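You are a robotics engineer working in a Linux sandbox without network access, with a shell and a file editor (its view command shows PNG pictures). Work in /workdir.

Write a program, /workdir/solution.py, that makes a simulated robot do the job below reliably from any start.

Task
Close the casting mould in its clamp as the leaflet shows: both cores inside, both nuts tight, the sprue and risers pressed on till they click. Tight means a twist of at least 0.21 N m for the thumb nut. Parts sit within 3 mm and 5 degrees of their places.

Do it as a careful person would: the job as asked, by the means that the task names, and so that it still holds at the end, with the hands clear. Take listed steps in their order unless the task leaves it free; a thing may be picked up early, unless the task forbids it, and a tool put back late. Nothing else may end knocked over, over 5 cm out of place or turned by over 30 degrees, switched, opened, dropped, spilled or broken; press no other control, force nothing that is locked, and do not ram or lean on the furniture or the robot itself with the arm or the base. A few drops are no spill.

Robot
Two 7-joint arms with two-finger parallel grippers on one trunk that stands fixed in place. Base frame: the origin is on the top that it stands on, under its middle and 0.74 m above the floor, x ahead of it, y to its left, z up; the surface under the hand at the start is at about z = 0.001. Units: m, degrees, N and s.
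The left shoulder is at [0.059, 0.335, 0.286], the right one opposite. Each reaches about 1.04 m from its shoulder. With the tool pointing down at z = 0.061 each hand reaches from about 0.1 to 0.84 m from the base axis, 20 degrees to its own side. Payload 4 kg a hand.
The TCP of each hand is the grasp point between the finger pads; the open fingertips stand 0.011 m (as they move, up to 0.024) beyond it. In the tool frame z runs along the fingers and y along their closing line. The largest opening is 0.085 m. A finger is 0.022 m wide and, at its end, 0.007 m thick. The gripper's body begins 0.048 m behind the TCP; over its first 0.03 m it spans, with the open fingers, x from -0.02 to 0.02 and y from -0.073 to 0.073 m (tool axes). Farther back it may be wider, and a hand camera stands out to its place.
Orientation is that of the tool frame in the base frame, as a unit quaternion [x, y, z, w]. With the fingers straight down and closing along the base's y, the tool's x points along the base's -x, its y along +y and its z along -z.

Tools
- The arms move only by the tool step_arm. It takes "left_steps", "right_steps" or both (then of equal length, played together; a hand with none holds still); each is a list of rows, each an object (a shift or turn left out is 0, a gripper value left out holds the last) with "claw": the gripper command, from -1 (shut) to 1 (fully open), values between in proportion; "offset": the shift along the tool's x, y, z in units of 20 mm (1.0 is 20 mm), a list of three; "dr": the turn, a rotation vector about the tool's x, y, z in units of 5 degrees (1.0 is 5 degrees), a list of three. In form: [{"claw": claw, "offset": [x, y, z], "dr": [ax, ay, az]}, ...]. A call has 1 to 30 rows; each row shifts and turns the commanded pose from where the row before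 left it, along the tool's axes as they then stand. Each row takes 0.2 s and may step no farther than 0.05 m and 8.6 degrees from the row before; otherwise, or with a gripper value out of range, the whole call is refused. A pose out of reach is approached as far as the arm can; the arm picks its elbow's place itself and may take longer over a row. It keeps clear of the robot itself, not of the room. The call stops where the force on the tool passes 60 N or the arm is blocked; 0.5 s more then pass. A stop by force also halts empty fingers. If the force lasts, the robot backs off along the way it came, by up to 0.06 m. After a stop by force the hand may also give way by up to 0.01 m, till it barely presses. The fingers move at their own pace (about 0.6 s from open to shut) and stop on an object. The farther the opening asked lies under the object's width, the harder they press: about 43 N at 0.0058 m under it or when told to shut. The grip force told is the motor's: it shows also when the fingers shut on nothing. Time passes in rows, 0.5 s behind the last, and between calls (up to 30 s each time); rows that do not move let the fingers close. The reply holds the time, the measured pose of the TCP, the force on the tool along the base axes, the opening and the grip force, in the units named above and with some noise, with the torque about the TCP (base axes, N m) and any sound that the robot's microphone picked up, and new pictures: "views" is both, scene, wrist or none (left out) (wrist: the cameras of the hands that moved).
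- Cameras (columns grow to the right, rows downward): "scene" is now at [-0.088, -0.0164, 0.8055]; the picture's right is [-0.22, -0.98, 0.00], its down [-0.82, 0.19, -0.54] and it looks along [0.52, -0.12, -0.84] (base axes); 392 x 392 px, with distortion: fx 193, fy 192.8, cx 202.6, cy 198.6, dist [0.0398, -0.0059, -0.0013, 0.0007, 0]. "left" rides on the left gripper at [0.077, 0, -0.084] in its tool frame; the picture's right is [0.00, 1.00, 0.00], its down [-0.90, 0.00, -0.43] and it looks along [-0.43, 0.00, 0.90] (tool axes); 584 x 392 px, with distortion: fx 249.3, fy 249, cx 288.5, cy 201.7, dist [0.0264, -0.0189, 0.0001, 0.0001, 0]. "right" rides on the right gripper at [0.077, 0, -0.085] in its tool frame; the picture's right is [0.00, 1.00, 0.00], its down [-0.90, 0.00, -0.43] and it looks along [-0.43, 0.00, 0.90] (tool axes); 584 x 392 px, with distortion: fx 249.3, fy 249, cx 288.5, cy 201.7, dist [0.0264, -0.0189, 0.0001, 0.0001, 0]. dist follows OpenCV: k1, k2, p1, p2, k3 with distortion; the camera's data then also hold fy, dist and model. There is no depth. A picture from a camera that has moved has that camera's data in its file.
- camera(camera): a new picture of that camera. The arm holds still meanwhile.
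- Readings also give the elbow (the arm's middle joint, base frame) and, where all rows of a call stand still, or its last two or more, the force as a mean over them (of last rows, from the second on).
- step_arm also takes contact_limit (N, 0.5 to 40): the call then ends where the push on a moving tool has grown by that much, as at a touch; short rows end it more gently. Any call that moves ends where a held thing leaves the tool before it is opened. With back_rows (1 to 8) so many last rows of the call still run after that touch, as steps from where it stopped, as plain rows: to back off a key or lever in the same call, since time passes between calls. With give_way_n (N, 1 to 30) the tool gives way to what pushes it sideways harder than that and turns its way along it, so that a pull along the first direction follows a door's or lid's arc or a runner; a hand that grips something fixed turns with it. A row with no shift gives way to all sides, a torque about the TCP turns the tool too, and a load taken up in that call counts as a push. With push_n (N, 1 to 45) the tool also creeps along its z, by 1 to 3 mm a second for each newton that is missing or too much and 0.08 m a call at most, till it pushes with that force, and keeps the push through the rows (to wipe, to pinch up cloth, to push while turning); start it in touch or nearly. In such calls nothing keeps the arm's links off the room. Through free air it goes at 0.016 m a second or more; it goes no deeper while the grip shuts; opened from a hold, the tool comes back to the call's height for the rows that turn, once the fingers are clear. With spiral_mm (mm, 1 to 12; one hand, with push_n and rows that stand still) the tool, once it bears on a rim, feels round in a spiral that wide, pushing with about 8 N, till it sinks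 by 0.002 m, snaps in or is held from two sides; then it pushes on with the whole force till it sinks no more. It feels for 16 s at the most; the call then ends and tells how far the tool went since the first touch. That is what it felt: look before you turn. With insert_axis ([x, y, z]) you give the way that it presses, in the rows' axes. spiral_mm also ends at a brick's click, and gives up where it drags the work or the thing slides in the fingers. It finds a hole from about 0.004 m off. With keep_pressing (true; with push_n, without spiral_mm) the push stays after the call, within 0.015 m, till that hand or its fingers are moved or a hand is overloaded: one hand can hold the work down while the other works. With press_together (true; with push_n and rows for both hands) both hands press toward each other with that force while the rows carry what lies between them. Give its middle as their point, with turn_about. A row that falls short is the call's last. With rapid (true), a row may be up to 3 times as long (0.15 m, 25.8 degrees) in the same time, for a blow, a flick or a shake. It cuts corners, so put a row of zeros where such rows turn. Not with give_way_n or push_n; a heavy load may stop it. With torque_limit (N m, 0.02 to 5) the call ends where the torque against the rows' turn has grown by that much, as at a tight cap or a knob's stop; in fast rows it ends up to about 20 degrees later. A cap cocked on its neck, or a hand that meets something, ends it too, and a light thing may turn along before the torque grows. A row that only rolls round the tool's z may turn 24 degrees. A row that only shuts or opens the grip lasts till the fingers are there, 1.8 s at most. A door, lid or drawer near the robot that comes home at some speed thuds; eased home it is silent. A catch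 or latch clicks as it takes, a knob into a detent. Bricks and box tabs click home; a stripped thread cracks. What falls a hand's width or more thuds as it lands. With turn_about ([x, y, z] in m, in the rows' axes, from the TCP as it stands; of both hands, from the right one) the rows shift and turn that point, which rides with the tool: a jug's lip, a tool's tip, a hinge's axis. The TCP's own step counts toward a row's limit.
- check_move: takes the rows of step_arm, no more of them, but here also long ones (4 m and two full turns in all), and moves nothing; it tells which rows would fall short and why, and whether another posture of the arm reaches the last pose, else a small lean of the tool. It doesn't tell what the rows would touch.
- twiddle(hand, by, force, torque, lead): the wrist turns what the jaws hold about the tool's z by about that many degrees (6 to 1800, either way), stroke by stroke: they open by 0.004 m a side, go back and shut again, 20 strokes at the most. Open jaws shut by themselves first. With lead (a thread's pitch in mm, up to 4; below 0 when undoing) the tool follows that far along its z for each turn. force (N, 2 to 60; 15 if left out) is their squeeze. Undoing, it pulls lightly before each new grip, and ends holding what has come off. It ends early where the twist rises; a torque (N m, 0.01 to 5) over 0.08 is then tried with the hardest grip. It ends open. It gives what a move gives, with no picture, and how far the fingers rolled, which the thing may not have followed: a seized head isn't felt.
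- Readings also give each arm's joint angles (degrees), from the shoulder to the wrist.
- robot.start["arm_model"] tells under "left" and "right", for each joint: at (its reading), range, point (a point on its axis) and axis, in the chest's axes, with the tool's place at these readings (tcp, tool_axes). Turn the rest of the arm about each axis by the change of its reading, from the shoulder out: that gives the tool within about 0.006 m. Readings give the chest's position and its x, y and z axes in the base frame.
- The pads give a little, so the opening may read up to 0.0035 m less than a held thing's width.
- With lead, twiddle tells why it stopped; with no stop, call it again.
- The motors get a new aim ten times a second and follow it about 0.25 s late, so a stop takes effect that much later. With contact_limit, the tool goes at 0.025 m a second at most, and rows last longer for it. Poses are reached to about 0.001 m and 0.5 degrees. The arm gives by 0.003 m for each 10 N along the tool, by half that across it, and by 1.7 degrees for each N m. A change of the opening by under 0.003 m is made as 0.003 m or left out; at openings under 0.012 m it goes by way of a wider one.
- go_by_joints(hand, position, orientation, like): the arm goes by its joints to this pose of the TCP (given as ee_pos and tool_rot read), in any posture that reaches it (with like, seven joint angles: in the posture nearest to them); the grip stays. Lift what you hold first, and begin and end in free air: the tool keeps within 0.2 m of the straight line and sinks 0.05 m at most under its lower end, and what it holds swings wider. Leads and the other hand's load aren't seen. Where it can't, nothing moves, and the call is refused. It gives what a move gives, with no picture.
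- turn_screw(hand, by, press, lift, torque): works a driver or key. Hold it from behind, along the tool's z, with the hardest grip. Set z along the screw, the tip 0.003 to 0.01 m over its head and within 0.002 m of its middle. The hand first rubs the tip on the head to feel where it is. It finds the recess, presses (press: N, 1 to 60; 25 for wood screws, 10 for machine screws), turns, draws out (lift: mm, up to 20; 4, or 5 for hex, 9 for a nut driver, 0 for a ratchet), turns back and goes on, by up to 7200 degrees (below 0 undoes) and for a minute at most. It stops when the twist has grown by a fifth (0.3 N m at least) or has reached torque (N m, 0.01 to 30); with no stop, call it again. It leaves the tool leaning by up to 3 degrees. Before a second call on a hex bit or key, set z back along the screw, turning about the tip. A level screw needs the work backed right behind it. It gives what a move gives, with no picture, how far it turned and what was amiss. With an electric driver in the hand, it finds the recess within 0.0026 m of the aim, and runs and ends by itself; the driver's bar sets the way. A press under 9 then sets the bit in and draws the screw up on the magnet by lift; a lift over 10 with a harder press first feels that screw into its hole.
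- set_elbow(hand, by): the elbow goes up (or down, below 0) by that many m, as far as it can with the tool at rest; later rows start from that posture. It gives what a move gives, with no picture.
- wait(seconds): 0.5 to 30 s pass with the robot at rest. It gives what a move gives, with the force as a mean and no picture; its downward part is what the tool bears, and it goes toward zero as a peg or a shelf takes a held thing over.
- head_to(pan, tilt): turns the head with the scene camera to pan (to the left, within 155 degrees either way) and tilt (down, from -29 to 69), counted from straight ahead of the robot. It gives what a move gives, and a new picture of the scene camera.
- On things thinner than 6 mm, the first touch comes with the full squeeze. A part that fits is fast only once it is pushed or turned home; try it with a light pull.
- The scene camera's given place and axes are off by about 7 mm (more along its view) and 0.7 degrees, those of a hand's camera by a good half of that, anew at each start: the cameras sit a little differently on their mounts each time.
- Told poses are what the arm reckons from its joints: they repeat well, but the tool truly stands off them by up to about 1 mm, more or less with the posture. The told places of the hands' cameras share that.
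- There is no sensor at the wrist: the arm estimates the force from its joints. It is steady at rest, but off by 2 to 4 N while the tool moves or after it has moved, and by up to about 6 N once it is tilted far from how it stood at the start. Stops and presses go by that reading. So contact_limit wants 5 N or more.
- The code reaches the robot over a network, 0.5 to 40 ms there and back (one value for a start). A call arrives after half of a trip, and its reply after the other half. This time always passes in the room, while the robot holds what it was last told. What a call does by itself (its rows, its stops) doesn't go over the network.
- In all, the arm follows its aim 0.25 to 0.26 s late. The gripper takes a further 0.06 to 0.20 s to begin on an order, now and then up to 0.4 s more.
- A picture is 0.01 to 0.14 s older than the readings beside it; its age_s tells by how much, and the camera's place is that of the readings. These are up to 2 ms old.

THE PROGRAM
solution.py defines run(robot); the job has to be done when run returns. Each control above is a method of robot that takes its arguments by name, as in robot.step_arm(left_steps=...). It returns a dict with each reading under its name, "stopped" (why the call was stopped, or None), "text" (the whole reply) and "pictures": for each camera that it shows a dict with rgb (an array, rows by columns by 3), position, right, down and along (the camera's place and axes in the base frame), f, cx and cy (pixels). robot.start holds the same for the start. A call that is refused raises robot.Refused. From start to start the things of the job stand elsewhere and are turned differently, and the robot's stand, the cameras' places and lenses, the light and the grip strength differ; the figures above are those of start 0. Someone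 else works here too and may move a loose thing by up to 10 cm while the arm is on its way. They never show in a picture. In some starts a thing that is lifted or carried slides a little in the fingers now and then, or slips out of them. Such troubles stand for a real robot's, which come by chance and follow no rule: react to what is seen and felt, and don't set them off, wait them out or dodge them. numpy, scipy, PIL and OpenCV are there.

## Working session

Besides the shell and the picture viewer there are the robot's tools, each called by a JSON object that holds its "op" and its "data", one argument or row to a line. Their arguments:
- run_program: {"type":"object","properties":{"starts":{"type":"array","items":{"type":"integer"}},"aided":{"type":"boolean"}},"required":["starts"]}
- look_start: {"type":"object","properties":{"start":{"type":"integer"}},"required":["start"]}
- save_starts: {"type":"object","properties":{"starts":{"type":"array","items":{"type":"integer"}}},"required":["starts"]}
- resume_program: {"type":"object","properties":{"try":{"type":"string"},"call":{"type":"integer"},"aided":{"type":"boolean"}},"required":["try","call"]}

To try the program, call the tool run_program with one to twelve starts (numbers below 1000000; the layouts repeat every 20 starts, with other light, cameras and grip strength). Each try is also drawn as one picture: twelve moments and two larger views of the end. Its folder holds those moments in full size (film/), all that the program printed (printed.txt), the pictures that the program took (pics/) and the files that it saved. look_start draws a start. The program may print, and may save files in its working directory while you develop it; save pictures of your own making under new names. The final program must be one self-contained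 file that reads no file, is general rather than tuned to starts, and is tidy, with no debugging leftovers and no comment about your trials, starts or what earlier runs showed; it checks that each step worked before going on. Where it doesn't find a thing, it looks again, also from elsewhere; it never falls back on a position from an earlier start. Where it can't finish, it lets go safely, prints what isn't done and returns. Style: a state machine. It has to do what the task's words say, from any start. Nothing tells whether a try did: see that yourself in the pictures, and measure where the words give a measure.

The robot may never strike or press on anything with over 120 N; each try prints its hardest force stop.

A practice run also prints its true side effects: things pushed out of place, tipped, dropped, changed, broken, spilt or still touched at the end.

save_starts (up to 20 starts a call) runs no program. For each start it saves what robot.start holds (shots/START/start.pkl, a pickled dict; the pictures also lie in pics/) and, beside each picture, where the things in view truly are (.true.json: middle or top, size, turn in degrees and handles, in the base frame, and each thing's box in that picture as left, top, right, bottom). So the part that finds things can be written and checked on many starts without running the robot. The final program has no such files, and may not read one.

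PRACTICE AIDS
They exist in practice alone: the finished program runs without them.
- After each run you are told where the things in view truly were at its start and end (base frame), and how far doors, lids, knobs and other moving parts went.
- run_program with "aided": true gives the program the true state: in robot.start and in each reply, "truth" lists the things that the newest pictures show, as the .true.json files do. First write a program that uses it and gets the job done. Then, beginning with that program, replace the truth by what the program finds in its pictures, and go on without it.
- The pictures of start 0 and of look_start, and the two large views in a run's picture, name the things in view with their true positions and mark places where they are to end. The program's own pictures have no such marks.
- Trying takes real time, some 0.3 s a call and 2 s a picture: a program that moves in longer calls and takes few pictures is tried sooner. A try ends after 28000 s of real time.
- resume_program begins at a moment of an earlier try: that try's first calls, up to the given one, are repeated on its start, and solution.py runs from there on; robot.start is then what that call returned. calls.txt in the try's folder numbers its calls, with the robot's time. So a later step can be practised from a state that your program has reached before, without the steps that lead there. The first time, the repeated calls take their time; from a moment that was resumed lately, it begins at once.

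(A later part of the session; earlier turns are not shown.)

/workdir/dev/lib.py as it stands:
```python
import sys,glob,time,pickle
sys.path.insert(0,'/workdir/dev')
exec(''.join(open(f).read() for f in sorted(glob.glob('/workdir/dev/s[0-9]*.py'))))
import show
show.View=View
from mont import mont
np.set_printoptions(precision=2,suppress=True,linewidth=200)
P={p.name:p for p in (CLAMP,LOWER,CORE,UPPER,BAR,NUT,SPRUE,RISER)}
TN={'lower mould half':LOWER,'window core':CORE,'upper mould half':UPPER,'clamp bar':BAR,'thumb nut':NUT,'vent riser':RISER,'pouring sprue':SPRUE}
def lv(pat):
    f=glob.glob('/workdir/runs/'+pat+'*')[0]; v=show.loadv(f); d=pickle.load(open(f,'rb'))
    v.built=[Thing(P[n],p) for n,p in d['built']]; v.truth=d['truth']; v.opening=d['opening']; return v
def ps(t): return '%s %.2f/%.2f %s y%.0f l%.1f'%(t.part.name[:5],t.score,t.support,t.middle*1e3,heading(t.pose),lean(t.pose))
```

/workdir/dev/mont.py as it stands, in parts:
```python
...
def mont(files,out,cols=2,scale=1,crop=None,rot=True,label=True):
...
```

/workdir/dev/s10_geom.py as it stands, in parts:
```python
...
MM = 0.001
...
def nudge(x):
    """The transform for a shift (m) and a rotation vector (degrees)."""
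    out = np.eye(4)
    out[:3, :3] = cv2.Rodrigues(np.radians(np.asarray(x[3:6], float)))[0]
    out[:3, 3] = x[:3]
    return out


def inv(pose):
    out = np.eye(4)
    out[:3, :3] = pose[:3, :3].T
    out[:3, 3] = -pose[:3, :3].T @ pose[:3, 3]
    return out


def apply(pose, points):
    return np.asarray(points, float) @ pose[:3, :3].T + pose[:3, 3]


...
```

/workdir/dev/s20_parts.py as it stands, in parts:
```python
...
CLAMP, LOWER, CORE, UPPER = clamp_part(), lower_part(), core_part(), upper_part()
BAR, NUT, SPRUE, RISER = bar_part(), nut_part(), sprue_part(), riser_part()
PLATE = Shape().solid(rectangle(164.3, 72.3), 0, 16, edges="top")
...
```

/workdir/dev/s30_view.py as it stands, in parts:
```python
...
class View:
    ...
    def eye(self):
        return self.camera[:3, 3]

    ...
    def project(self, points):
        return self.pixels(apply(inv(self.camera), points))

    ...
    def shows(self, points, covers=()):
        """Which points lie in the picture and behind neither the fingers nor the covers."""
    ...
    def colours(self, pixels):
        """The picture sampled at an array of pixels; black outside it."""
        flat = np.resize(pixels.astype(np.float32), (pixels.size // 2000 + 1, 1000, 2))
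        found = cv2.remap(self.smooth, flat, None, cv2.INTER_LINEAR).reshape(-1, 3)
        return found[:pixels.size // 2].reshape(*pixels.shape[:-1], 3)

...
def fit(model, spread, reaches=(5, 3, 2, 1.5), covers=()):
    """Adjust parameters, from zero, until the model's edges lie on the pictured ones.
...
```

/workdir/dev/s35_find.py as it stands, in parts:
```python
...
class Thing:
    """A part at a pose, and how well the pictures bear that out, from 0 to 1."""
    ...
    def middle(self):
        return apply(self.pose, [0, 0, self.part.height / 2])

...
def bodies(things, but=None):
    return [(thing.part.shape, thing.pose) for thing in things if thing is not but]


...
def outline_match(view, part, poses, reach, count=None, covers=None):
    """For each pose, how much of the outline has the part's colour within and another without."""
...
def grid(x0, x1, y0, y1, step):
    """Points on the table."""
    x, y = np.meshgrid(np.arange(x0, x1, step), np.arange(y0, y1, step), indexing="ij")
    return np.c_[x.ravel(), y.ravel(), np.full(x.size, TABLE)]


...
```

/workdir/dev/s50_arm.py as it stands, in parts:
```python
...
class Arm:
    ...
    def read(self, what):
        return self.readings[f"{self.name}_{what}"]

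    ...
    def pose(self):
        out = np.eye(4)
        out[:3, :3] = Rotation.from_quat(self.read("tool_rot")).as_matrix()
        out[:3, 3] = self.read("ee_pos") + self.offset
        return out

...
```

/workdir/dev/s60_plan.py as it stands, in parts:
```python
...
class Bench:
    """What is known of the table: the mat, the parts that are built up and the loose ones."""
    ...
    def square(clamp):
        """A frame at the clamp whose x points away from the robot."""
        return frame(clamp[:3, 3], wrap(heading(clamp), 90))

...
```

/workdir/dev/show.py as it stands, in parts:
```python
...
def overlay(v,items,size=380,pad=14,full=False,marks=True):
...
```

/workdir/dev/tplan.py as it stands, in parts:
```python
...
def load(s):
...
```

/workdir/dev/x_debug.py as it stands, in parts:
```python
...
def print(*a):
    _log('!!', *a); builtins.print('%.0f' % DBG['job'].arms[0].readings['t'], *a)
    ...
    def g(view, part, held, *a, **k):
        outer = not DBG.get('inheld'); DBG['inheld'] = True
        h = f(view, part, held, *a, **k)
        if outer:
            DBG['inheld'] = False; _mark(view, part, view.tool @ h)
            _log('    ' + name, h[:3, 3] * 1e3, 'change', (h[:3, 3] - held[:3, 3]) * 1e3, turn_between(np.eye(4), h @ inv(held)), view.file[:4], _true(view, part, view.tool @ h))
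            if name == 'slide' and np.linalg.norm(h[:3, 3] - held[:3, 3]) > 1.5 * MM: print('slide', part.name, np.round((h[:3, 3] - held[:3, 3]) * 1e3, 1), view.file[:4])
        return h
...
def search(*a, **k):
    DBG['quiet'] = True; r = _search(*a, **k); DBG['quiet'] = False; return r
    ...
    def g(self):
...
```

View /workdir/a.png

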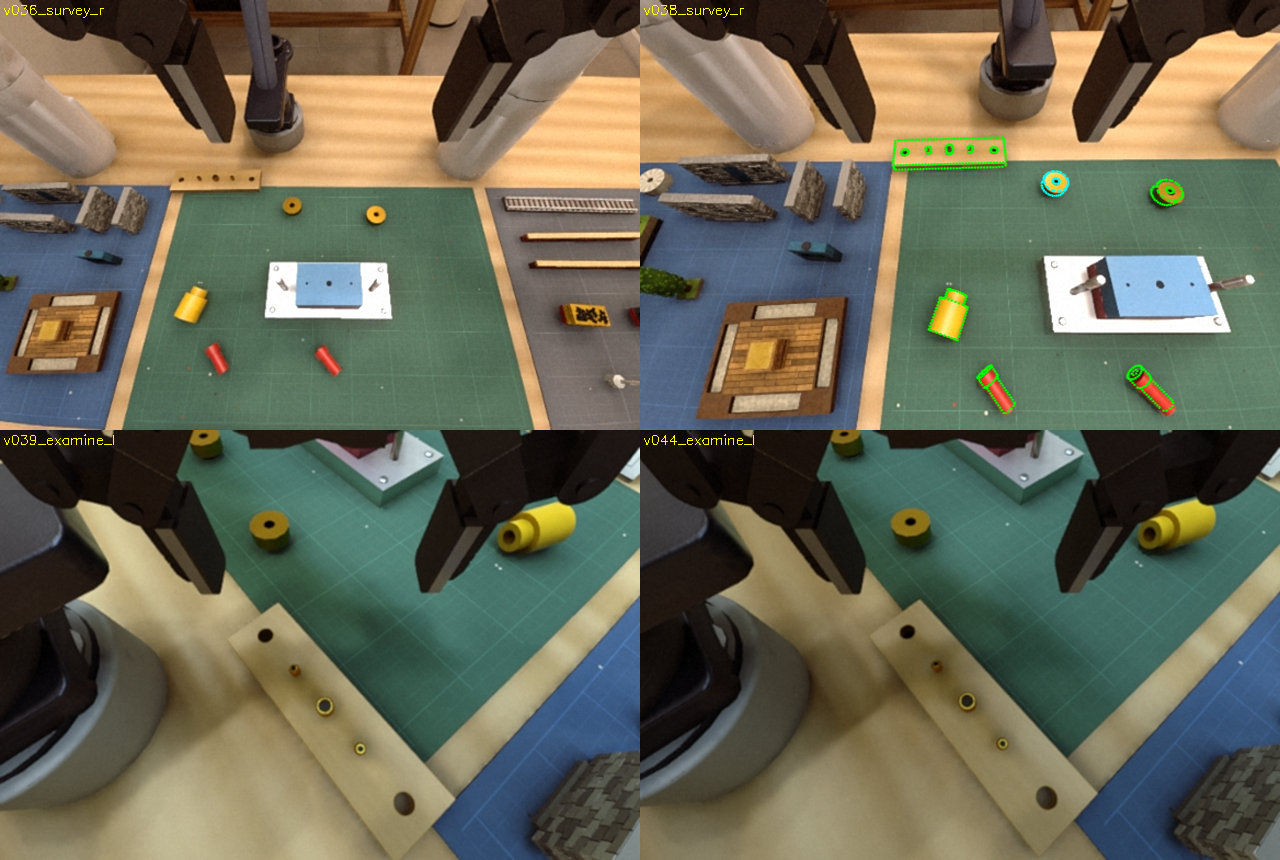

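```bash
cd /workdir; cat > /tmp/t1.py <<'E'
exec(open('/workdir/dev/lib.py').read())
for n in ('v036','v038','v039','v043','v044'):
    v=lv('024_start21/'+n)
    t=[t for t in v.truth if t['name']=='clamp bar']
    print(n,t and (t[0]['centre'],t[0].get('turn')))
    places=grid(-0.03,0.03,-0.03,0.03,2*MM)+[0.110,-0.089,0]
    for th in search(v,BAR,places,bodies(v.built)):
        pts=apply(th.pose,[[x*MM,y*MM,0.01] for x in (-65,-40,-15,15,40,65) for y in (-12,12)])
        c=v.colours(v.project(pts)).mean(0); l=np.log(c+8)
        print('  ',ps(th),c,l[0]-l[1],l[2]-l[1],l.mean(), outline_match(v,BAR,th.pose[None],2*MM))
E
python3 /tmp/t1.py; cat dev/tfind.py | head -70; ls shots | head -50
```

```text
v036 ([0.111, -0.091, 0.011], None)
   clamp 0.42/0.85 [109.92 -88.86   6.76] y91 l0.1 [205.54 156.58  93.86] 0.26043415 -0.4797554 5.0302873 [0.46]
v038 ([0.111, -0.091, 0.011], None)
   clamp 0.40/0.78 [111.24 -89.5    6.79] y91 l0.0 [230.98 179.11 111.48] 0.24466324 -0.44860172 5.1637306 [0.46]
   clamp 0.10/0.34 [ 98.42 -62.2    6.96] y103 l0.0 [211.09 162.95 102.51] 0.24811268 -0.43622303 5.078647 [0.3]
v039 ([0.111, -0.091, 0.011], None)
   clamp 0.05/0.20 [  90.82 -107.05    7.05] y95 l0.0 [136.47 122.63  85.07] 0.1007576 -0.33897257 4.7929344 [0.3]
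   clamp 0.14/0.62 [111.39 -81.76   5.14] y92 l0.1 [150.85 139.23  99.58] 0.0760026 -0.31373072 4.9127336 [0.32]
v043 ([0.111, -0.091, 0.011], None)
v044 ([0.111, -0.091, 0.011], None)
   clamp 0.27/0.88 [112.07 -90.89   5.65] y92 l0.2 [134.81 122.61  86.77] 0.08935022 -0.3207345 4.7950687 [0.38]
   clamp 0.04/0.15 [ 86.72 -60.4    7.04] y95 l0.0 [127.68 112.75  75.38] 0.116576195 -0.37028885 4.7091293 [0.3]
   clamp 0.04/0.15 [  93.12 -119.7     7.06] y87 l0.0 [91.02 80.36 52.64] 0.113909245 -0.3763938 4.393906 [0.28]
import sys,time,json,pickle,glob
sys.path.insert(0,'/workdir/dev')
from show import *
exec(open('/workdir/dev/s35_find.py').read())
np.set_printoptions(precision=2,suppress=True,linewidth=170)
N={'lower mould half':LOWER,'upper mould half':UPPER,'window core':CORE,'clamp bar':BAR,'thumb nut':NUT,'vent riser':RISER,'pouring sprue':SPRUE}
PIT={LOWER.name:(0,),UPPER.name:(0,),BAR.name:(0,),CORE.name:(0,90),NUT.name:(0,90,180),SPRUE.name:(0,90,180),RISER.name:(0,93.8,180)}
ims=[]
for f in sys.argv[1:]:
    v=loadv(f); T=pickle.load(open(f,'rb'))['truth']; T=T['things'] if isinstance(T,dict) else T
    t0=time.time(); C=distinct(search(v,CLAMP,grid(.15,.55,-.35,.35,.004))); t1=time.time()
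    print(f[-30:],'clamp',[(c.pose[:2,3]*1e3,round(heading(c.pose),1),round(c.score,2)) for c in C[:2]],'%.1f'%(t1-t0))
    c=C[0].pose[:3,3]; F=[]; tt=[]
    for p in N.values():
        t0=time.time(); F+=search(v,p,grid(.06,c[0]+.16,c[1]-.34,c[1]+.34,.003),[(CLAMP.shape,C[0].pose)]); tt.append(time.time()-t0)
    D=distinct(F); out=[]; used=set()
    for d in D:
        m=[(np.linalg.norm(d.middle[:2]-t['centre'][:2]),i) for i,t in enumerate(T) if N.get(t['name']) is d.part]
        e,i=min(m+[(1,-1)]); ok=e<.01 and abs(T[i]['tilt']-lean(d.pose))<20
        if ok: used.add(i)
        riv=max([o.score for o in F if o is not d and np.linalg.norm((o.middle-d.middle)[:2])<.015]+[0])
        if ok or d.score>.4: out.append('%s%s %.2f(%.2f)%s'%('' if ok else 'F:',d.part.name[:5],d.score,riv,'' if ok else ' %s p%.0f'%(d.middle[:2],lean(d.pose))))
    print('   ',', '.join(out),'| missed',[t['name'] for i,t in enumerate(T) if t['name'] in N and i not in used],'%.1f'%sum(tt))
    ims.append(overlay(v,[(d.part.name,d.pose) for d in [C[0]]+D if d.score>.45],700,0,True))
mont(ims[:6],'/workdir/a.png',2,rot=False)
0
1
10
11
12
13
14
15
16
17
18
19
2
3
4
5
6
7
8
9
```

```bash
cd /workdir; ls runs | sed 's/_start.*//' | uniq -c | tr '\n' ' '; cat > /tmp/t2.py <<'E'
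exec(open('/workdir/dev/lib.py').read())
import os,collections
rows=collections.defaultdict(list)
for d in sorted(glob.glob('/workdir/runs/019_*')+glob.glob('/workdir/runs/024_*')+glob.glob('/workdir/runs/01[0-8]_*')):
    run=d.split('/')[-1]; mat={}
    fs=sorted(glob.glob(d+'/v*_find_clamp_*.pkl'))
    for f in fs[2:10]:
        try: v=lv(run+'/'+f.split('/')[-1][:4])
        except Exception as e: continue
        if not v.built: continue
        pts=grid(-.12,.12,-.16,.16,.004)*[1,1,0]; loc=pts
        pts=apply(Bench.square(v.built[0].pose),pts)
        pts=pts[v.shows(pts,bodies(v.built))]
        c=np.log(v.colours(v.project(pts))+8)
        mat.setdefault(f[-5],[]).append(np.median(c,0))
    mat={k:np.median(x,0) for k,x in mat.items()}
    for k,m in mat.items(): rows['mat'].append((run,k,m[0]-m[1],m[2]-m[1],m.mean(),0,0))
    for f in sorted(glob.glob(d+'/v*_examine_*.pkl')):
        if f[-5] not in mat: continue
        try: v=lv(run+'/'+f.split('/')[-1][:4])
        except Exception: continue
        if not v.items: continue
        n,pose=v.items[-1]; p=P[n]; th=Thing(p,pose)
        if not v.truth or not any(TN.get(t['name']) is p and np.linalg.norm(th.middle-t['centre'])<.006 for t in v.truth): continue
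        pts=apply(pose,p.shape.skin); pts=th.middle+0.85*(pts-th.middle); pts=pts[pts[:,2]>th.middle[2]]
        pts=pts[v.shows(pts,bodies(v.built))]
        if len(pts)<10: continue
        c=np.median(np.log(v.colours(v.project(pts))+8),0); m=mat[f[-5]]
        rows[n].append((run,f[-5],c[0]-c[1],c[2]-c[1],c.mean(),m[0]-m[1],m[2]-m[1]))
pickle.dump(dict(rows),open('/tmp/cols.pkl','wb'))
for n,r in rows.items():
    a=np.array([x[2:] for x in r])
    print('%-18s n%3d'%(n,len(a)),'raw r',np.percentile(a[:,0],[0,5,50,95,100]),'b',np.percentile(a[:,1],[0,5,50,95,100]),'L',np.percentile(a[:,2],[0,50,100]))
    if n!='mat': print(' '*22,'nrm r',np.percentile(a[:,0]-a[:,3],[0,5,50,95,100]),'b',np.percentile(a[:,1]-a[:,4],[0,5,50,95,100]))
E
python3 /tmp/t2.py
```

```text
      1 002       1 003       1 004       1 005       1 006       1 007       1 008       1 009       1 010       1 011       1 012       3 013       1 014       1 015       4 016       6 017       1 018      10 019       1 020       1 021       1 022       1 023      12 024 mat                n 61 raw r [-0.42 -0.26 -0.22 -0.18 -0.14] b [-0.25 -0.24 -0.2  -0.14 -0.1 ] L [4.29 4.53 4.68]
lower mould half   n 27 raw r [0.58 0.59 0.65 0.72 0.76] b [-0.01  0.    0.06  0.1   0.12] L [4.55 4.84 5.01]
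                       nrm r [0.8  0.82 0.85 0.94 0.95] b [0.22 0.22 0.25 0.29 0.3 ]
core               n 52 raw r [0.01 0.05 0.11 0.15 0.19] b [-0.18 -0.15 -0.1  -0.05 -0.04] L [5.05 5.32 5.54]
                       nrm r [0.22 0.28 0.32 0.34 0.37] b [0.05 0.06 0.1  0.12 0.13]
upper mould half   n 27 raw r [-0.3  -0.3  -0.26 -0.24 -0.2 ] b [0.16 0.17 0.19 0.24 0.24] L [4.59 4.94 5.08]
                       nrm r [-0.08 -0.07 -0.04 -0.02 -0.02] b [0.37 0.37 0.4  0.42 0.43]
clamp bar          n 24 raw r [0.25 0.26 0.28 0.32 0.35] b [-0.64 -0.57 -0.44 -0.39 -0.39] L [4.46 4.8  5.  ]
                       nrm r [0.46 0.47 0.5  0.54 0.56] b [-0.4  -0.38 -0.25 -0.21 -0.2 ]
thumb nut          n 49 raw r [0.17 0.19 0.33 0.53 0.67] b [-1.57 -1.47 -1.26 -0.86 -0.8 ] L [3.34 4.53 5.18]
                       nrm r [0.37 0.4  0.56 0.72 0.88] b [-1.34 -1.27 -1.07 -0.69 -0.58]
sprue              n 69 raw r [0.26 0.28 0.33 0.38 0.4 ] b [-1.73 -1.63 -1.47 -0.92 -0.84] L [4.03 4.52 4.85]
                       nrm r [0.5  0.51 0.55 0.6  0.62] b [-1.5  -1.41 -1.28 -0.72 -0.66]
riser              n164 raw r [0.82 0.93 1.22 1.35 1.42] b [-0.39 -0.35 -0.26 -0.16 -0.1 ] L [3.69 4.22 4.66]
                       nrm r [1.03 1.15 1.45 1.57 1.61] b [-0.19 -0.13 -0.07  0.03  0.08]
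```

```bash
cd /workdir; cat > /tmp/t3.py <<'E'
exec(open('/workdir/dev/lib.py').read())
r=pickle.load(open('/tmp/cols.pkl','rb'))['mat']
print([(x[0],x[1],round(x[2],2),round(x[3],2)) for x in sorted(r,key=lambda x:x[2])[:4]+sorted(r,key=lambda x:x[2])[-3:]])
for run in ('024_start21','024_start12'):
  for f in sorted(glob.glob('/workdir/runs/%s/v*'%run))[2:46:2]+sorted(glob.glob('/workdir/runs/%s/v039*'%run)):
    v=lv(run+'/'+f.split('/')[-1][:4])
    if not v.built: continue
    pts=apply(Bench.square(v.built[0].pose),grid(-.15,.14,-.22,.22,.004)*[1,1,0]); pts=pts[v.shows(pts,bodies(v.built))]
    m=np.median(np.log(v.colours(v.project(pts))+8),0); g=np.log(v.rgb.reshape(-1,3).mean(0)+8)
    print(f.split('/')[-1][:-4],'%.2f %.2f %.2f | all %.2f %.2f %.2f'%(m[0]-m[1],m[2]-m[1],m.mean(),g[0]-g[1],g[2]-g[1],g.mean()))
E
python3 /tmp/t3.py
```

```text
[('024_start21', 'l', np.float32(-0.42), np.float32(-0.1)), ('019_start7', 'l', np.float32(-0.29), np.float32(-0.18)), ('019_start9', 'r', np.float32(-0.26), np.float32(-0.14)), ('024_start15', 'l', np.float32(-0.26), np.float32(-0.18)), ('017_start16', 'r', np.float32(-0.18), np.float32(-0.2)), ('019_start5', 'r', np.float32(-0.17), np.float32(-0.24)), ('024_start20', 'r', np.float32(-0.14), np.float32(-0.24))]
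v002_find_clamp_l -0.43 -0.10 4.59 | all -0.16 -0.10 4.77
v004_find_clamp_l -0.42 -0.11 4.60 | all -0.14 -0.08 4.85
v006_find_clamp_r -0.24 -0.22 4.56 | all 0.04 -0.20 4.81
v008_find_clamp_r -0.23 -0.21 4.63 | all 0.03 -0.18 4.92
v010_survey_r -0.23 -0.21 4.64 | all 0.09 -0.19 4.79
v012_approach_r -0.09 -0.07 4.50 | all 0.08 -0.25 4.54
v014_align_r -0.23 -0.21 4.57 | all -0.03 -0.18 4.60
v016_check_r -0.24 -0.21 4.54 | all -0.03 -0.18 4.59
v018_examine_r -0.22 -0.24 4.64 | all 0.04 -0.21 4.76
v020_grasp_r -0.24 -0.28 4.47 | all -0.04 -0.29 4.55
v022_check_r -0.24 -0.21 4.57 | all -0.03 -0.18 4.66
v024_examine_r -0.24 -0.22 4.63 | all 0.10 -0.27 4.56
v026_grasp_r -0.25 -0.20 4.59 | all 0.05 -0.30 4.71
v028_check_r -0.24 -0.21 4.64 | all -0.00 -0.20 4.72
v030_examine_r -0.24 -0.22 4.59 | all -0.03 -0.15 4.76
v032_grasp_r -0.25 -0.10 4.47 | all -0.07 -0.17 4.59
v034_insert_r -0.25 -0.21 4.57 | all -0.09 -0.18 4.60
v036_survey_r -0.24 -0.21 4.64 | all 0.08 -0.20 4.77
v038_survey_r -0.24 -0.21 4.71 | all 0.04 -0.18 4.78
v040_survey_l -0.43 -0.09 4.66 | all -0.09 -0.10 4.76
v042_survey_r -0.24 -0.21 4.63 | all 0.04 -0.18 4.72
v044_examine_l -0.45 -0.08 4.57 | all -0.06 -0.17 4.45
v039_examine_l -0.43 -0.10 4.61 | all -0.06 -0.17 4.58
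v002_find_clamp_l -0.24 -0.19 4.59 | all 0.06 -0.18 4.84
v004_find_clamp_l -0.23 -0.18 4.55 | all 0.07 -0.18 4.83
v006_find_clamp_r -0.20 -0.20 4.57 | all 0.11 -0.20 4.83
v008_find_clamp_r -0.20 -0.22 4.45 | all 0.10 -0.19 4.76
v010_survey_r -0.21 -0.20 4.55 | all 0.12 -0.20 4.66
v012_approach_r -0.13 -0.23 4.33 | all 0.07 -0.15 4.60
v014_align_r -0.20 -0.21 4.56 | all -0.00 -0.20 4.57
v016_survey_r -0.22 -0.21 4.54 | all 0.12 -0.21 4.63
v018_approach_r -0.23 -0.24 4.38 | all 0.04 -0.19 4.54
v020_survey_r -0.22 -0.20 4.70 | all 0.11 -0.21 4.79
v022_approach_r -0.23 -0.24 4.48 | all -0.01 -0.20 4.60
v024_align_r -0.23 -0.20 4.56 | all 0.02 -0.22 4.63
v026_insert_r -0.23 -0.20 4.70 | all -0.02 -0.20 4.74
v028_survey_r -0.22 -0.21 4.59 | all 0.11 -0.21 4.68
v030_examine_r -0.22 -0.20 4.46 | all 0.17 -0.27 4.67
v032_survey_r -0.23 -0.21 4.54 | all 0.12 -0.23 4.70
v034_examine_r -0.21 -0.22 4.58 | all 0.05 -0.21 4.76
v036_grasp_r -0.23 -0.20 4.64 | all -0.03 -0.20 4.64
v038_examine_r -0.22 -0.23 4.45 | all 0.04 -0.19 4.65
v040_grasp_r -0.21 -0.24 4.49 | all 0.03 -0.19 4.60
v042_check_r -0.22 -0.21 4.63 | all 0.05 -0.21 4.74
v044_examine_r -0.21 -0.23 4.47 | all 0.08 -0.19 4.69
v039_approach_r -0.22 -0.22 4.50 | all 0.04 -0.19 4.63
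```

```bash
cd /workdir; nproc; free -g | head -2; grep -h "  mount \[" runs/024_start13/log.txt runs/019_start8/log.txt runs/024_start28/log.txt; cat > /tmp/t4.py <<'E'
exec(open('/workdir/dev/lib.py').read())
from multiprocessing import Pool
def fm(views, clamp, sched):
    mount = np.eye(4)
    def moved(x):
        return clamp @ nudge([x[6], x[7], 0, 0, 0, x[8]])
    for shape, reaches in sched:
        x, support = fit(lambda x: [(view, shape, moved(x), view.camera @ mount @ nudge(x)) for view in views],
                         [4 * MM] * 3 + [0.4] * 3 + [5 * MM, 5 * MM, 3], reaches)
        mount, clamp = mount @ nudge(x), moved(x)
    return views[0].mount @ mount, clamp, support
def fm2(views, clamp, sched=None):
    seen=[]
    for v in views:
        found=search(v,CLAMP,grid(-0.024,0.025,-0.024,0.025,3*MM)+[*clamp[:2,3],0])
        seen.append(max(found,key=lambda t:t.score) if found else None)
    return seen
S={'old':((PLATE,(12,8,5,3)),(CLAMP.shape,(3,2,1.5))),'big':((PLATE,(24,18,12,8,5,3)),(CLAMP.shape,(3,2,1.5))),'huge':((PLATE,(32,24,18,12,8,5,3)),(CLAMP.shape,(3,2,1.5))),
 'twice':((PLATE,(24,24,16,16)),(PLATE,(16,12,8,5,3)),(CLAMP.shape,(3,2,1.5)))}
def one(a):
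    run,first=a
    views=[lv('%s/v%03d'%(run,first+i)) for i in range(4)]
    if not all(v.built for v in views) or len({v.name[-1] for v in views})>1: return None
    for v in views: v.mount=inv(v.tool)@v.camera
    m,c,s=max((fm(views,views[0].built[0].pose,sc) for sc in S.values()),key=lambda r:r[2])
    rng=np.random.default_rng(first+len(run)); out={k:0 for k in S}
    for i in range(6):
        mm=m@nudge(np.r_[rng.normal(0,5*MM,3),rng.normal(0,.6,3)])
        for v in views: v.mount=mm; v.camera=v.tool@mm
        c0=c@nudge([*rng.normal(0,6*MM,2),0,0,0,rng.normal(0,1)])
        for k,sc in S.items():
            r=fm(views,c0,sc); out[k]+=r[2]>s-0.03
    return run,first,round(s,2),out
jobs=[(d.split('/')[-1],f) for d in sorted(glob.glob('/workdir/runs/024_*')+glob.glob('/workdir/runs/019_*')) for f in (2,6)]
with Pool(4) as p: R=[r for r in p.map(one,jobs) if r]
print({k:sum(r[3][k] for r in R) for k in S},6*len(R)); print(sorted(r[2] for r in R))
E
time python3 /tmp/t4.py
```

```text
2
               total        used        free      shared  buff/cache   available
Mem:               3           0           2           0           0           3
  37.0     mount [ 77.65 -17.64 -90.43] [0.63 3.94 2.11] [332.3 -5.0 2.0] y89.8 l0.0 0.44
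  38.9     mount [ 77.4   17.02 -80.5 ] [-0.3  -3.81 -2.02] [382.6 -55.4 2.0] y90.2 l0.0 0.41
  57.3     mount [ 77.08   0.47 -77.8 ] [-0.04 -0.29 -0.12] [265.7 276.8 2.0] y84.3 l0.0 0.26
  88.4     mount [ 79.15   2.58 -83.37] [-0.04  0.31  0.09] [388.1 -55.2 2.0] y89.9 l0.0 0.91
 109.2     mount [ 80.43  -4.57 -83.46] [0.36 0.48 0.35] [387.7 -55.4 2.0] y89.7 l0.0 0.91
  39.0     mount [ 74.7  -18.06 -89.98] [0.58 4.12 2.19] [382.4 -55.0 2.0] y89.9 l0.0 0.41
  56.9     mount [ 72.96  -1.71 -72.  ] [ 0.76 -0.23 -0.06] [268.8 252.4 2.0] y90.3 l0.0 0.28
  87.4     mount [ 71.43   2.87 -84.64] [0.02 0.18 0.26] [388.0 -54.8 2.0] y89.5 l0.0 0.90
 108.3     mount [ 80.75   0.2  -91.59] [0.46 0.56 0.02] [387.6 -55.3 2.0] y90.4 l0.0 0.89
{'old': 161, 'big': 246, 'huge': 246, 'twice': 246} 246
[0.81, 0.85, 0.86, 0.86, 0.88, 0.88, 0.88, 0.88, 0.89, 0.89, 0.89, 0.89, 0.9, 0.9, 0.9, 0.9, 0.9, 0.9, 0.9, 0.9, 0.9, 0.9, 0.9, 0.9, 0.9, 0.9, 0.9, 0.9, 0.91, 0.91, 0.91, 0.91, 0.91, 0.91, 0.91, 0.91, 0.91, 0.91, 0.91, 0.91, 0.92]
real	0m57.735s
user	1m54.115s
sys	0m0.215s
```

```bash
cd /workdir; grep -n -B12 -m1 "SHORT" runs/024_start15/log.txt | cut -c1-700; tail -12 runs/024_start15/log.txt | cut -c1-500
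```

```text
9-  77.6     fit1 core 0.35/0.64 [156.9 239.8 8.5] y0.3 l90.0 moved [ 0.24 -1.65  0.  ] v011 TRUE-est [194.58 -49.9    5.46] tilt 0
10-  77.6     target lower 1.00 [118.6 207.9 1.8] y7.8 l0.1 cpu 0.8 v011 TRUE-est [-0.58  1.08  0.17] tilt 0
11-  77.6 choose r lower mould half
12-  77.6     plan r cost 85 op 64 tw 104>214 tilt 0 seat cpu 0.1
13-  77.6 approach r lower mould half
14-  81.9     fit1 lower 0.91/0.96 [118.6 208.4 1.8] y7.7 l0.1 moved [ 0.01  0.47 -0.05] v012 TRUE-est [-0.6   0.61  0.22] tilt 0
15-  81.9     fit2 lower 0.93/0.98 [118.6 208.2 1.8] y7.8 l0.1 moved [-0.03 -0.16 -0.01] v012 TRUE-est [-0.57  0.77  0.23] tilt 0
16-  81.9     fit2 lower 0.93/0.98 [118.5 208.3 1.7] y7.7 l0.3 moved [-0.05 -0.13 -0.05] v012 TRUE-est [-0.54  0.74  0.27] tilt 0
17-  81.9 grasp r lower mould half
18-  83.8       {'contact_limit': 9} [118.7 208.2 30.9] y-171.9 l179.8 F [-0.5, -2.2, -0.1] T [0.23, -0.29, -0.16] op 0.0641 0.0  
19-  85.2     held [-0.22  0.18 29.5 ] change [-0.08  0.18 -0.13] [-0.   -0.05  0.41] v013 TRUE-est [-0.5   0.79  0.1 ] tilt 0
20-  85.2 carry r lower mould half
21:  88.3     SHORT [118.6 208.3 45.8] y-171.9 l179.9 [  0.55  83.89 104.26] -> ['[118.6 208.3 242.1] y-171.9 l179.9', '[287.7 -5.0 242.1] y-90.2 l180.0', '[287.7 -5.0 59.5] y-90.2 l180.0'] [  0.4   55.38 214.45] at [118.2 208.9 214.5] y-171.9 l180.0 [77.1, 36.4, -12.1, 73.2, 7.6, 71.1, -81.1] [0.1208, -0.089, 0.6253] ['right hand out of reach, approached as far as the arm can: row 7 (row 7: the arm would meet the other arm; short by 0.028 m and 0.0 degrees)', "right joints allow a turn about the tool's z of: [120.0, -10.0]"]
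 103.7 recover r lower mould half
 103.7 carry r lower mould half
 105.2     SHORT [118.4 208.9 214.2] y-171.9 l179.9 [  0.55  83.91 104.23] -> ['[118.4 208.9 242.1] y-171.9 l179.9', '[118.7 208.4 242.1] y-171.8 l179.9', '[118.7 208.4 47.3] y-171.8 l179.9'] [  0.55  83.86 104.38] at [118.4 208.9 214.2] y-171.9 l179.9 [77.1, 36.5, -12.1, 73.3, 7.6, 71.0, -81.1] [0.1208, -0.089, 0.6253] ['right hand out of reach, approached as far as the arm can: row 1 (row 1: the arm would meet the other arm; short by 0.028 m and 0.0 degrees)', "right joints allow a turn about 
 105.2 !! carry: the right arm fell short of its goal (None)
 105.2 recover r lower mould half
 105.2 carry r lower mould half
 106.6     SHORT [118.4 208.9 214.2] y-171.9 l179.9 [  0.55  83.91 104.23] -> ['[118.4 208.9 242.1] y-171.9 l179.9', '[118.7 208.4 242.1] y-171.8 l179.9', '[118.7 208.4 47.3] y-171.8 l179.9'] [  0.55  83.86 104.38] at [118.4 208.9 214.2] y-171.9 l179.9 [77.1, 36.5, -12.1, 73.3, 7.6, 71.0, -81.1] [0.1208, -0.089, 0.6253] ['right hand out of reach, approached as far as the arm can: row 1 (row 1: the arm would meet the other arm; short by 0.028 m and 0.0 degrees)', "right joints allow a turn about 
 106.6 !! carry: the right arm fell short of its goal (None)
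 106.6 give_up r lower mould half
 107.3     SHORT [118.4 208.9 214.2] y-171.9 l179.9 [  0.55  83.91 104.23] -> ['[118.4 208.9 242.1] y-171.9 l179.9', '[118.7 208.4 242.1] y-171.8 l179.9', '[118.7 208.4 46.3] y-171.8 l179.9'] [  0.55  83.86 104.38] at [118.4 208.9 214.2] y-171.9 l179.9 [77.1, 36.5, -12.1, 73.3, 7.6, 71.0, -81.1] [0.1208, -0.089, 0.6253] ['right hand out of reach, approached as far as the arm can: row 1 (row 1: the arm would meet the other arm; short by 0.028 m and 0.0 degrees)', "right joints allow a turn about 
 107.3 !! give_up: the right arm fell short of its goal (None)
 107.3 !! Not done: lower mould half not fitted; core not fitted; core not fitted; upper mould half not fitted; clamp bar not fitted; thumb nut not fitted; thumb nut not fitted; sprue not fitted; riser not fitted; riser not fitted; nuts not tight
```

```bash
cd /workdir; grep -h "slide\|between the fingers\|heard\|fell short" runs/01[6-9]_*/printed.txt runs/024_*/printed.txt -H | grep -v "start15\|start12" | sed 's/runs.//; s/.printed.txt//' | cut -c1-130; grep -n -B8 -A3 -m1 "between the fingers\|fell short" runs/024_start12/log.txt | cut -c1-400
```

```text
016_start1:78 examine: the right arm fell short of its goal (None)
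016_start1:92 examine: the right arm fell short of its goal (None)
016_start1:108 examine: the right arm fell short of its goal (None)
016_start1:122 examine: the right arm fell short of its goal (None)
016_start1:137 examine: the right arm fell short of its goal (None)
016_start1:152 examine: the right arm fell short of its goal (None)
016_start1:166 examine: the right arm fell short of its goal (None)
016_start1:180 examine: the right arm fell short of its goal (None)
016_start1:195 examine: the right arm fell short of its goal (None)
016_start1:209 examine: the right arm fell short of its goal (None)
017_start0:643 slide sprue [-1.2 -0.   1. ] v064
017_start0:731 slide riser [-1.4 -0.   1.7] v078
017_start0:818 slide riser [-1.3 -0.   1.6] v092
017_start1:137 slide core [-0.  0.  2.] v020
017_start1:524 slide core [ 1.6  0.  -0.9] v053
017_start16:717 slide sprue [-1.3 -0.   0.8] v072
017_start16:892 slide riser [-0.8  0.   1.5] v099
017_start18:766 slide riser [-1.1 -0.   1.4] v076
017_start18:855 slide riser [-1.   0.   1.3] v090
017_start18:906 check: the right arm fell short of its goal (None)
017_start18:975 slide riser [-0.1  0.   3.4] v108
017_start18:1019 check: the right arm fell short of its goal (None)
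017_start18:1048 slide riser [-0. -0.  5.] v120
017_start18:1097 check: the right arm fell short of its goal (None)
017_start18:1122 slide riser [ 0.1 -0.   5.4] v131
017_start18:1170 check: the right arm fell short of its goal (None)
017_start18:1257 check: the right arm fell short of its goal (None)
017_start18:1285 slide riser [-0.  -0.   3.9] v154
017_start18:1330 check: the right arm fell short of its goal (None)
017_start18:1398 check: the right arm fell short of its goal (None)
017_start18:1435 heard pop carry
017_start18:1438 slide riser [ 0.1 -0.   5.6] v177
017_start18:1484 check: the right arm fell short of its goal (None)
017_start3:701 slide sprue [ 1.   0.  -2.9] v072
017_start3:768 slide riser [-0.  -0.   1.7] v082
018_start18: 897.5       {'push_n': 25} [389.8 15.8 127.0] y-90.2 l179.6 F [-2.2, -2.9, 27.0] T [-0.18, 0.14, 0.22] op 0.0 37.0 sn
019_start11:93 slide lower mould half [ 0.2 -0.1  6.4] v014
019_start11:167 slide core [-1.4  0.   0.7] v026
019_start18:858 slide riser [-1.2  0.   1.5] v087
019_start4:247 slide clamp bar [ 0.1 -0.   2.6] v041
019_start4:841 carry: the right arm fell short of its goal (stopped in row 11 (right hand): the held thing left the tool; the comm
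019_start6:784 slide riser [-1.3 -0.   1.6] v078
024_start13:46 find_clamp: the left arm fell short of its goal (None)
024_start13:168 slide lower mould half [-0.9 -0.   1.9] v021
024_start17:762 carry: the right arm fell short of its goal (stopped in row 5 (right hand): the held thing left the tool; the comm
024_start17:829 slide riser [-0. -0. -2.] v087
024_start19:173 slide core [ 2.2  0.  -0.8] v027
024_start19:668 slide sprue [ 1.4  0.  -3.3] v067
024_start20:868 slide riser [ 0.9  0.  -1.4] v090
024_start21:99 slide lower mould half [0.  0.  6.4] v014
38- 112.8     fit2 core 0.94/1.00 [424.1 122.9 2.1] y42.1 l0.0 moved [-0.04 -0.22 -0.17] v018 TRUE-est [-0.09  1.1   0.37] tilt 0
39- 112.8     fit2 core 0.94/1.00 [424.0 122.7 2.3] y42.3 l0.9 moved [-0.06 -0.27 -0.03] v018 TRUE-est [-0.08  1.15  0.24] tilt 0
40- 115.5 grasp r core
41- 117.0       {'contact_limit': 9} [423.9 123.1 39.6] y-138.1 l179.8 F [0.2, 1.1, 0.1] T [-0.01, 0.21, 0.25] op 0.0272 0.1  
42- 118.1     held [ 0.19  0.16 37.68] change [0.32 0.16 0.01] [-0. -0.  0.] v019 TRUE-est [-0.13  0.65  0.38] tilt 0
43- 118.1 carry r core
44- 122.6       {} [338.2 6.1 79.2] y-90.2 l179.6 F [0.0, 0.7, 0.3] T [0.12, 0.04, 0.1] op 0.0 31.5  stopped in row 15 (right hand): the held thing left the tool
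45- 122.6     SHORT [423.4 123.0 54.8] y-138.1 l179.8 [  0.58  51.39 170.55] -> ['[423.4 123.0 119.7] y-138.1 l179.8', '[337.7 6.7 119.7] y-90.3 l180.0', '[337.7 6.7 79.7] y-90.3 l180.0'] [  0.44  50.8  218.92] at [338.2 6.1 79.2] y-90.2 l179.6 [34.2, 37.3, -24.0, 105.5, 22.2, 42.0, 19.2] [0.2729, -0.193, 0.6219] ["right joints allow a turn about the tool's z of: [270.0, -190.0]", 'stopped in row 
46: 122.6 !! carry: the right arm fell short of its goal (stopped in row 15 (right hand): the held thing left the tool; the commanded pose is now the measured one)
47- 122.6 recover r core
48- 124.8 survey r core
49- 129.2     loose upper 0.93 (288 154) l0, sprue 0.90 (427 -140) l90, thumb 0.90 (384 -222) l0, thumb 0.81 (182 -138) l0, clamp 0.81 (243 -76) l0, riser 0.77 (312 -171) l94, core 0.76 (380 138) l0, riser 0.72 (261 56) l94, core 0.58 (339 -2) l90, core 0.39 (203 280) l90 cpu 7.8 v020
```

```bash
cd /workdir; cat > /tmp/t5.py <<'E'
exec(open('/workdir/dev/lib.py').read())
ims=[]
for n in ('v020','v024','v025','v027','v028','v029'):
    v=lv('024_start12/'+n); print(n,[(np.array(t['centre'])*1e3,t.get('tilt')) for t in v.truth if t['name']=='window core'])
    ims.append(show.overlay(v,[(LOWER.name,v.built[1].pose)],380,25,False,False))
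print(v.built[1].pose[:3,3]); print([t for t in v.truth if t['name']=='window core'][0])
mont(ims,'/workdir/a.png',3,rot=False)
E
python3 /tmp/t5.py; grep -n "SHORT" runs/019_start4/log.txt runs/024_start17/log.txt | cut -c1-330
```

```text
v020 [(array([338.,  -3.,  37.]), 90), (array([379., 137.,  14.]), 0)]
v024 [(array([339.,  -2.,  37.]), 89), (array([337.,   8.,  54.]), 2)]
v025 [(array([338.,   3.,  37.]), 34), (array([338.,  15.,  47.]), 13)]
v027 [(array([338.,   4.,  36.]), 49), (array([339.,  27.,  48.]), 0)]
v028 [(array([338.,   4.,  36.]), 49), (array([339.,  27.,  48.]), 0)]
v029 [(array([338.,   4.,  36.]), 49), (array([339.,  27.,  48.]), 0)]
[ 0.34 -0.01  0.01]
{'name': 'window core', 'centre': [0.338, 0.004, 0.036], 'size': [0.013, 0.013, 0.023], 'yaw': 0.0, 'tilt': 49, 'foot_top_z': [0.023, 0.048]}
runs/019_start4/log.txt:350: 841.2     SHORT [229.3 153.8 43.6] y-18.9 l179.7 [  0.52  71.31 269.81] -> ['[229.3 153.8 43.6] y-18.9 l179.7', '[372.1 208.5 43.2] y-180.0 l180.0', '[372.1 208.5 43.2] y-180.0 l180.0'] [  0.63  60.33 119.69] at [292.6 183.8 43.5] y-95.8 l179.7 [41.2, 60.9, -49.4, 78.9, 48.3, 62.2, -14.2] [0.3401, -0
runs/024_start17/log.txt:295: 761.5     SHORT [436.2 92.4 43.6] y-116.7 l179.8 [  0.57  48.91 194.43] -> ['[436.2 92.4 43.6] y-116.7 l179.8', '[405.4 216.3 44.0] y-90.0 l180.0', '[405.4 216.3 44.0] y-90.0 l180.0'] [  0.65  58.18 211.86] at [414.0 191.1 44.1] y-95.5 l179.6 [43.4, 62.1, -30.3, 60.2, 29.8, 65.0, 12.0] [0.3329, -0.0
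```

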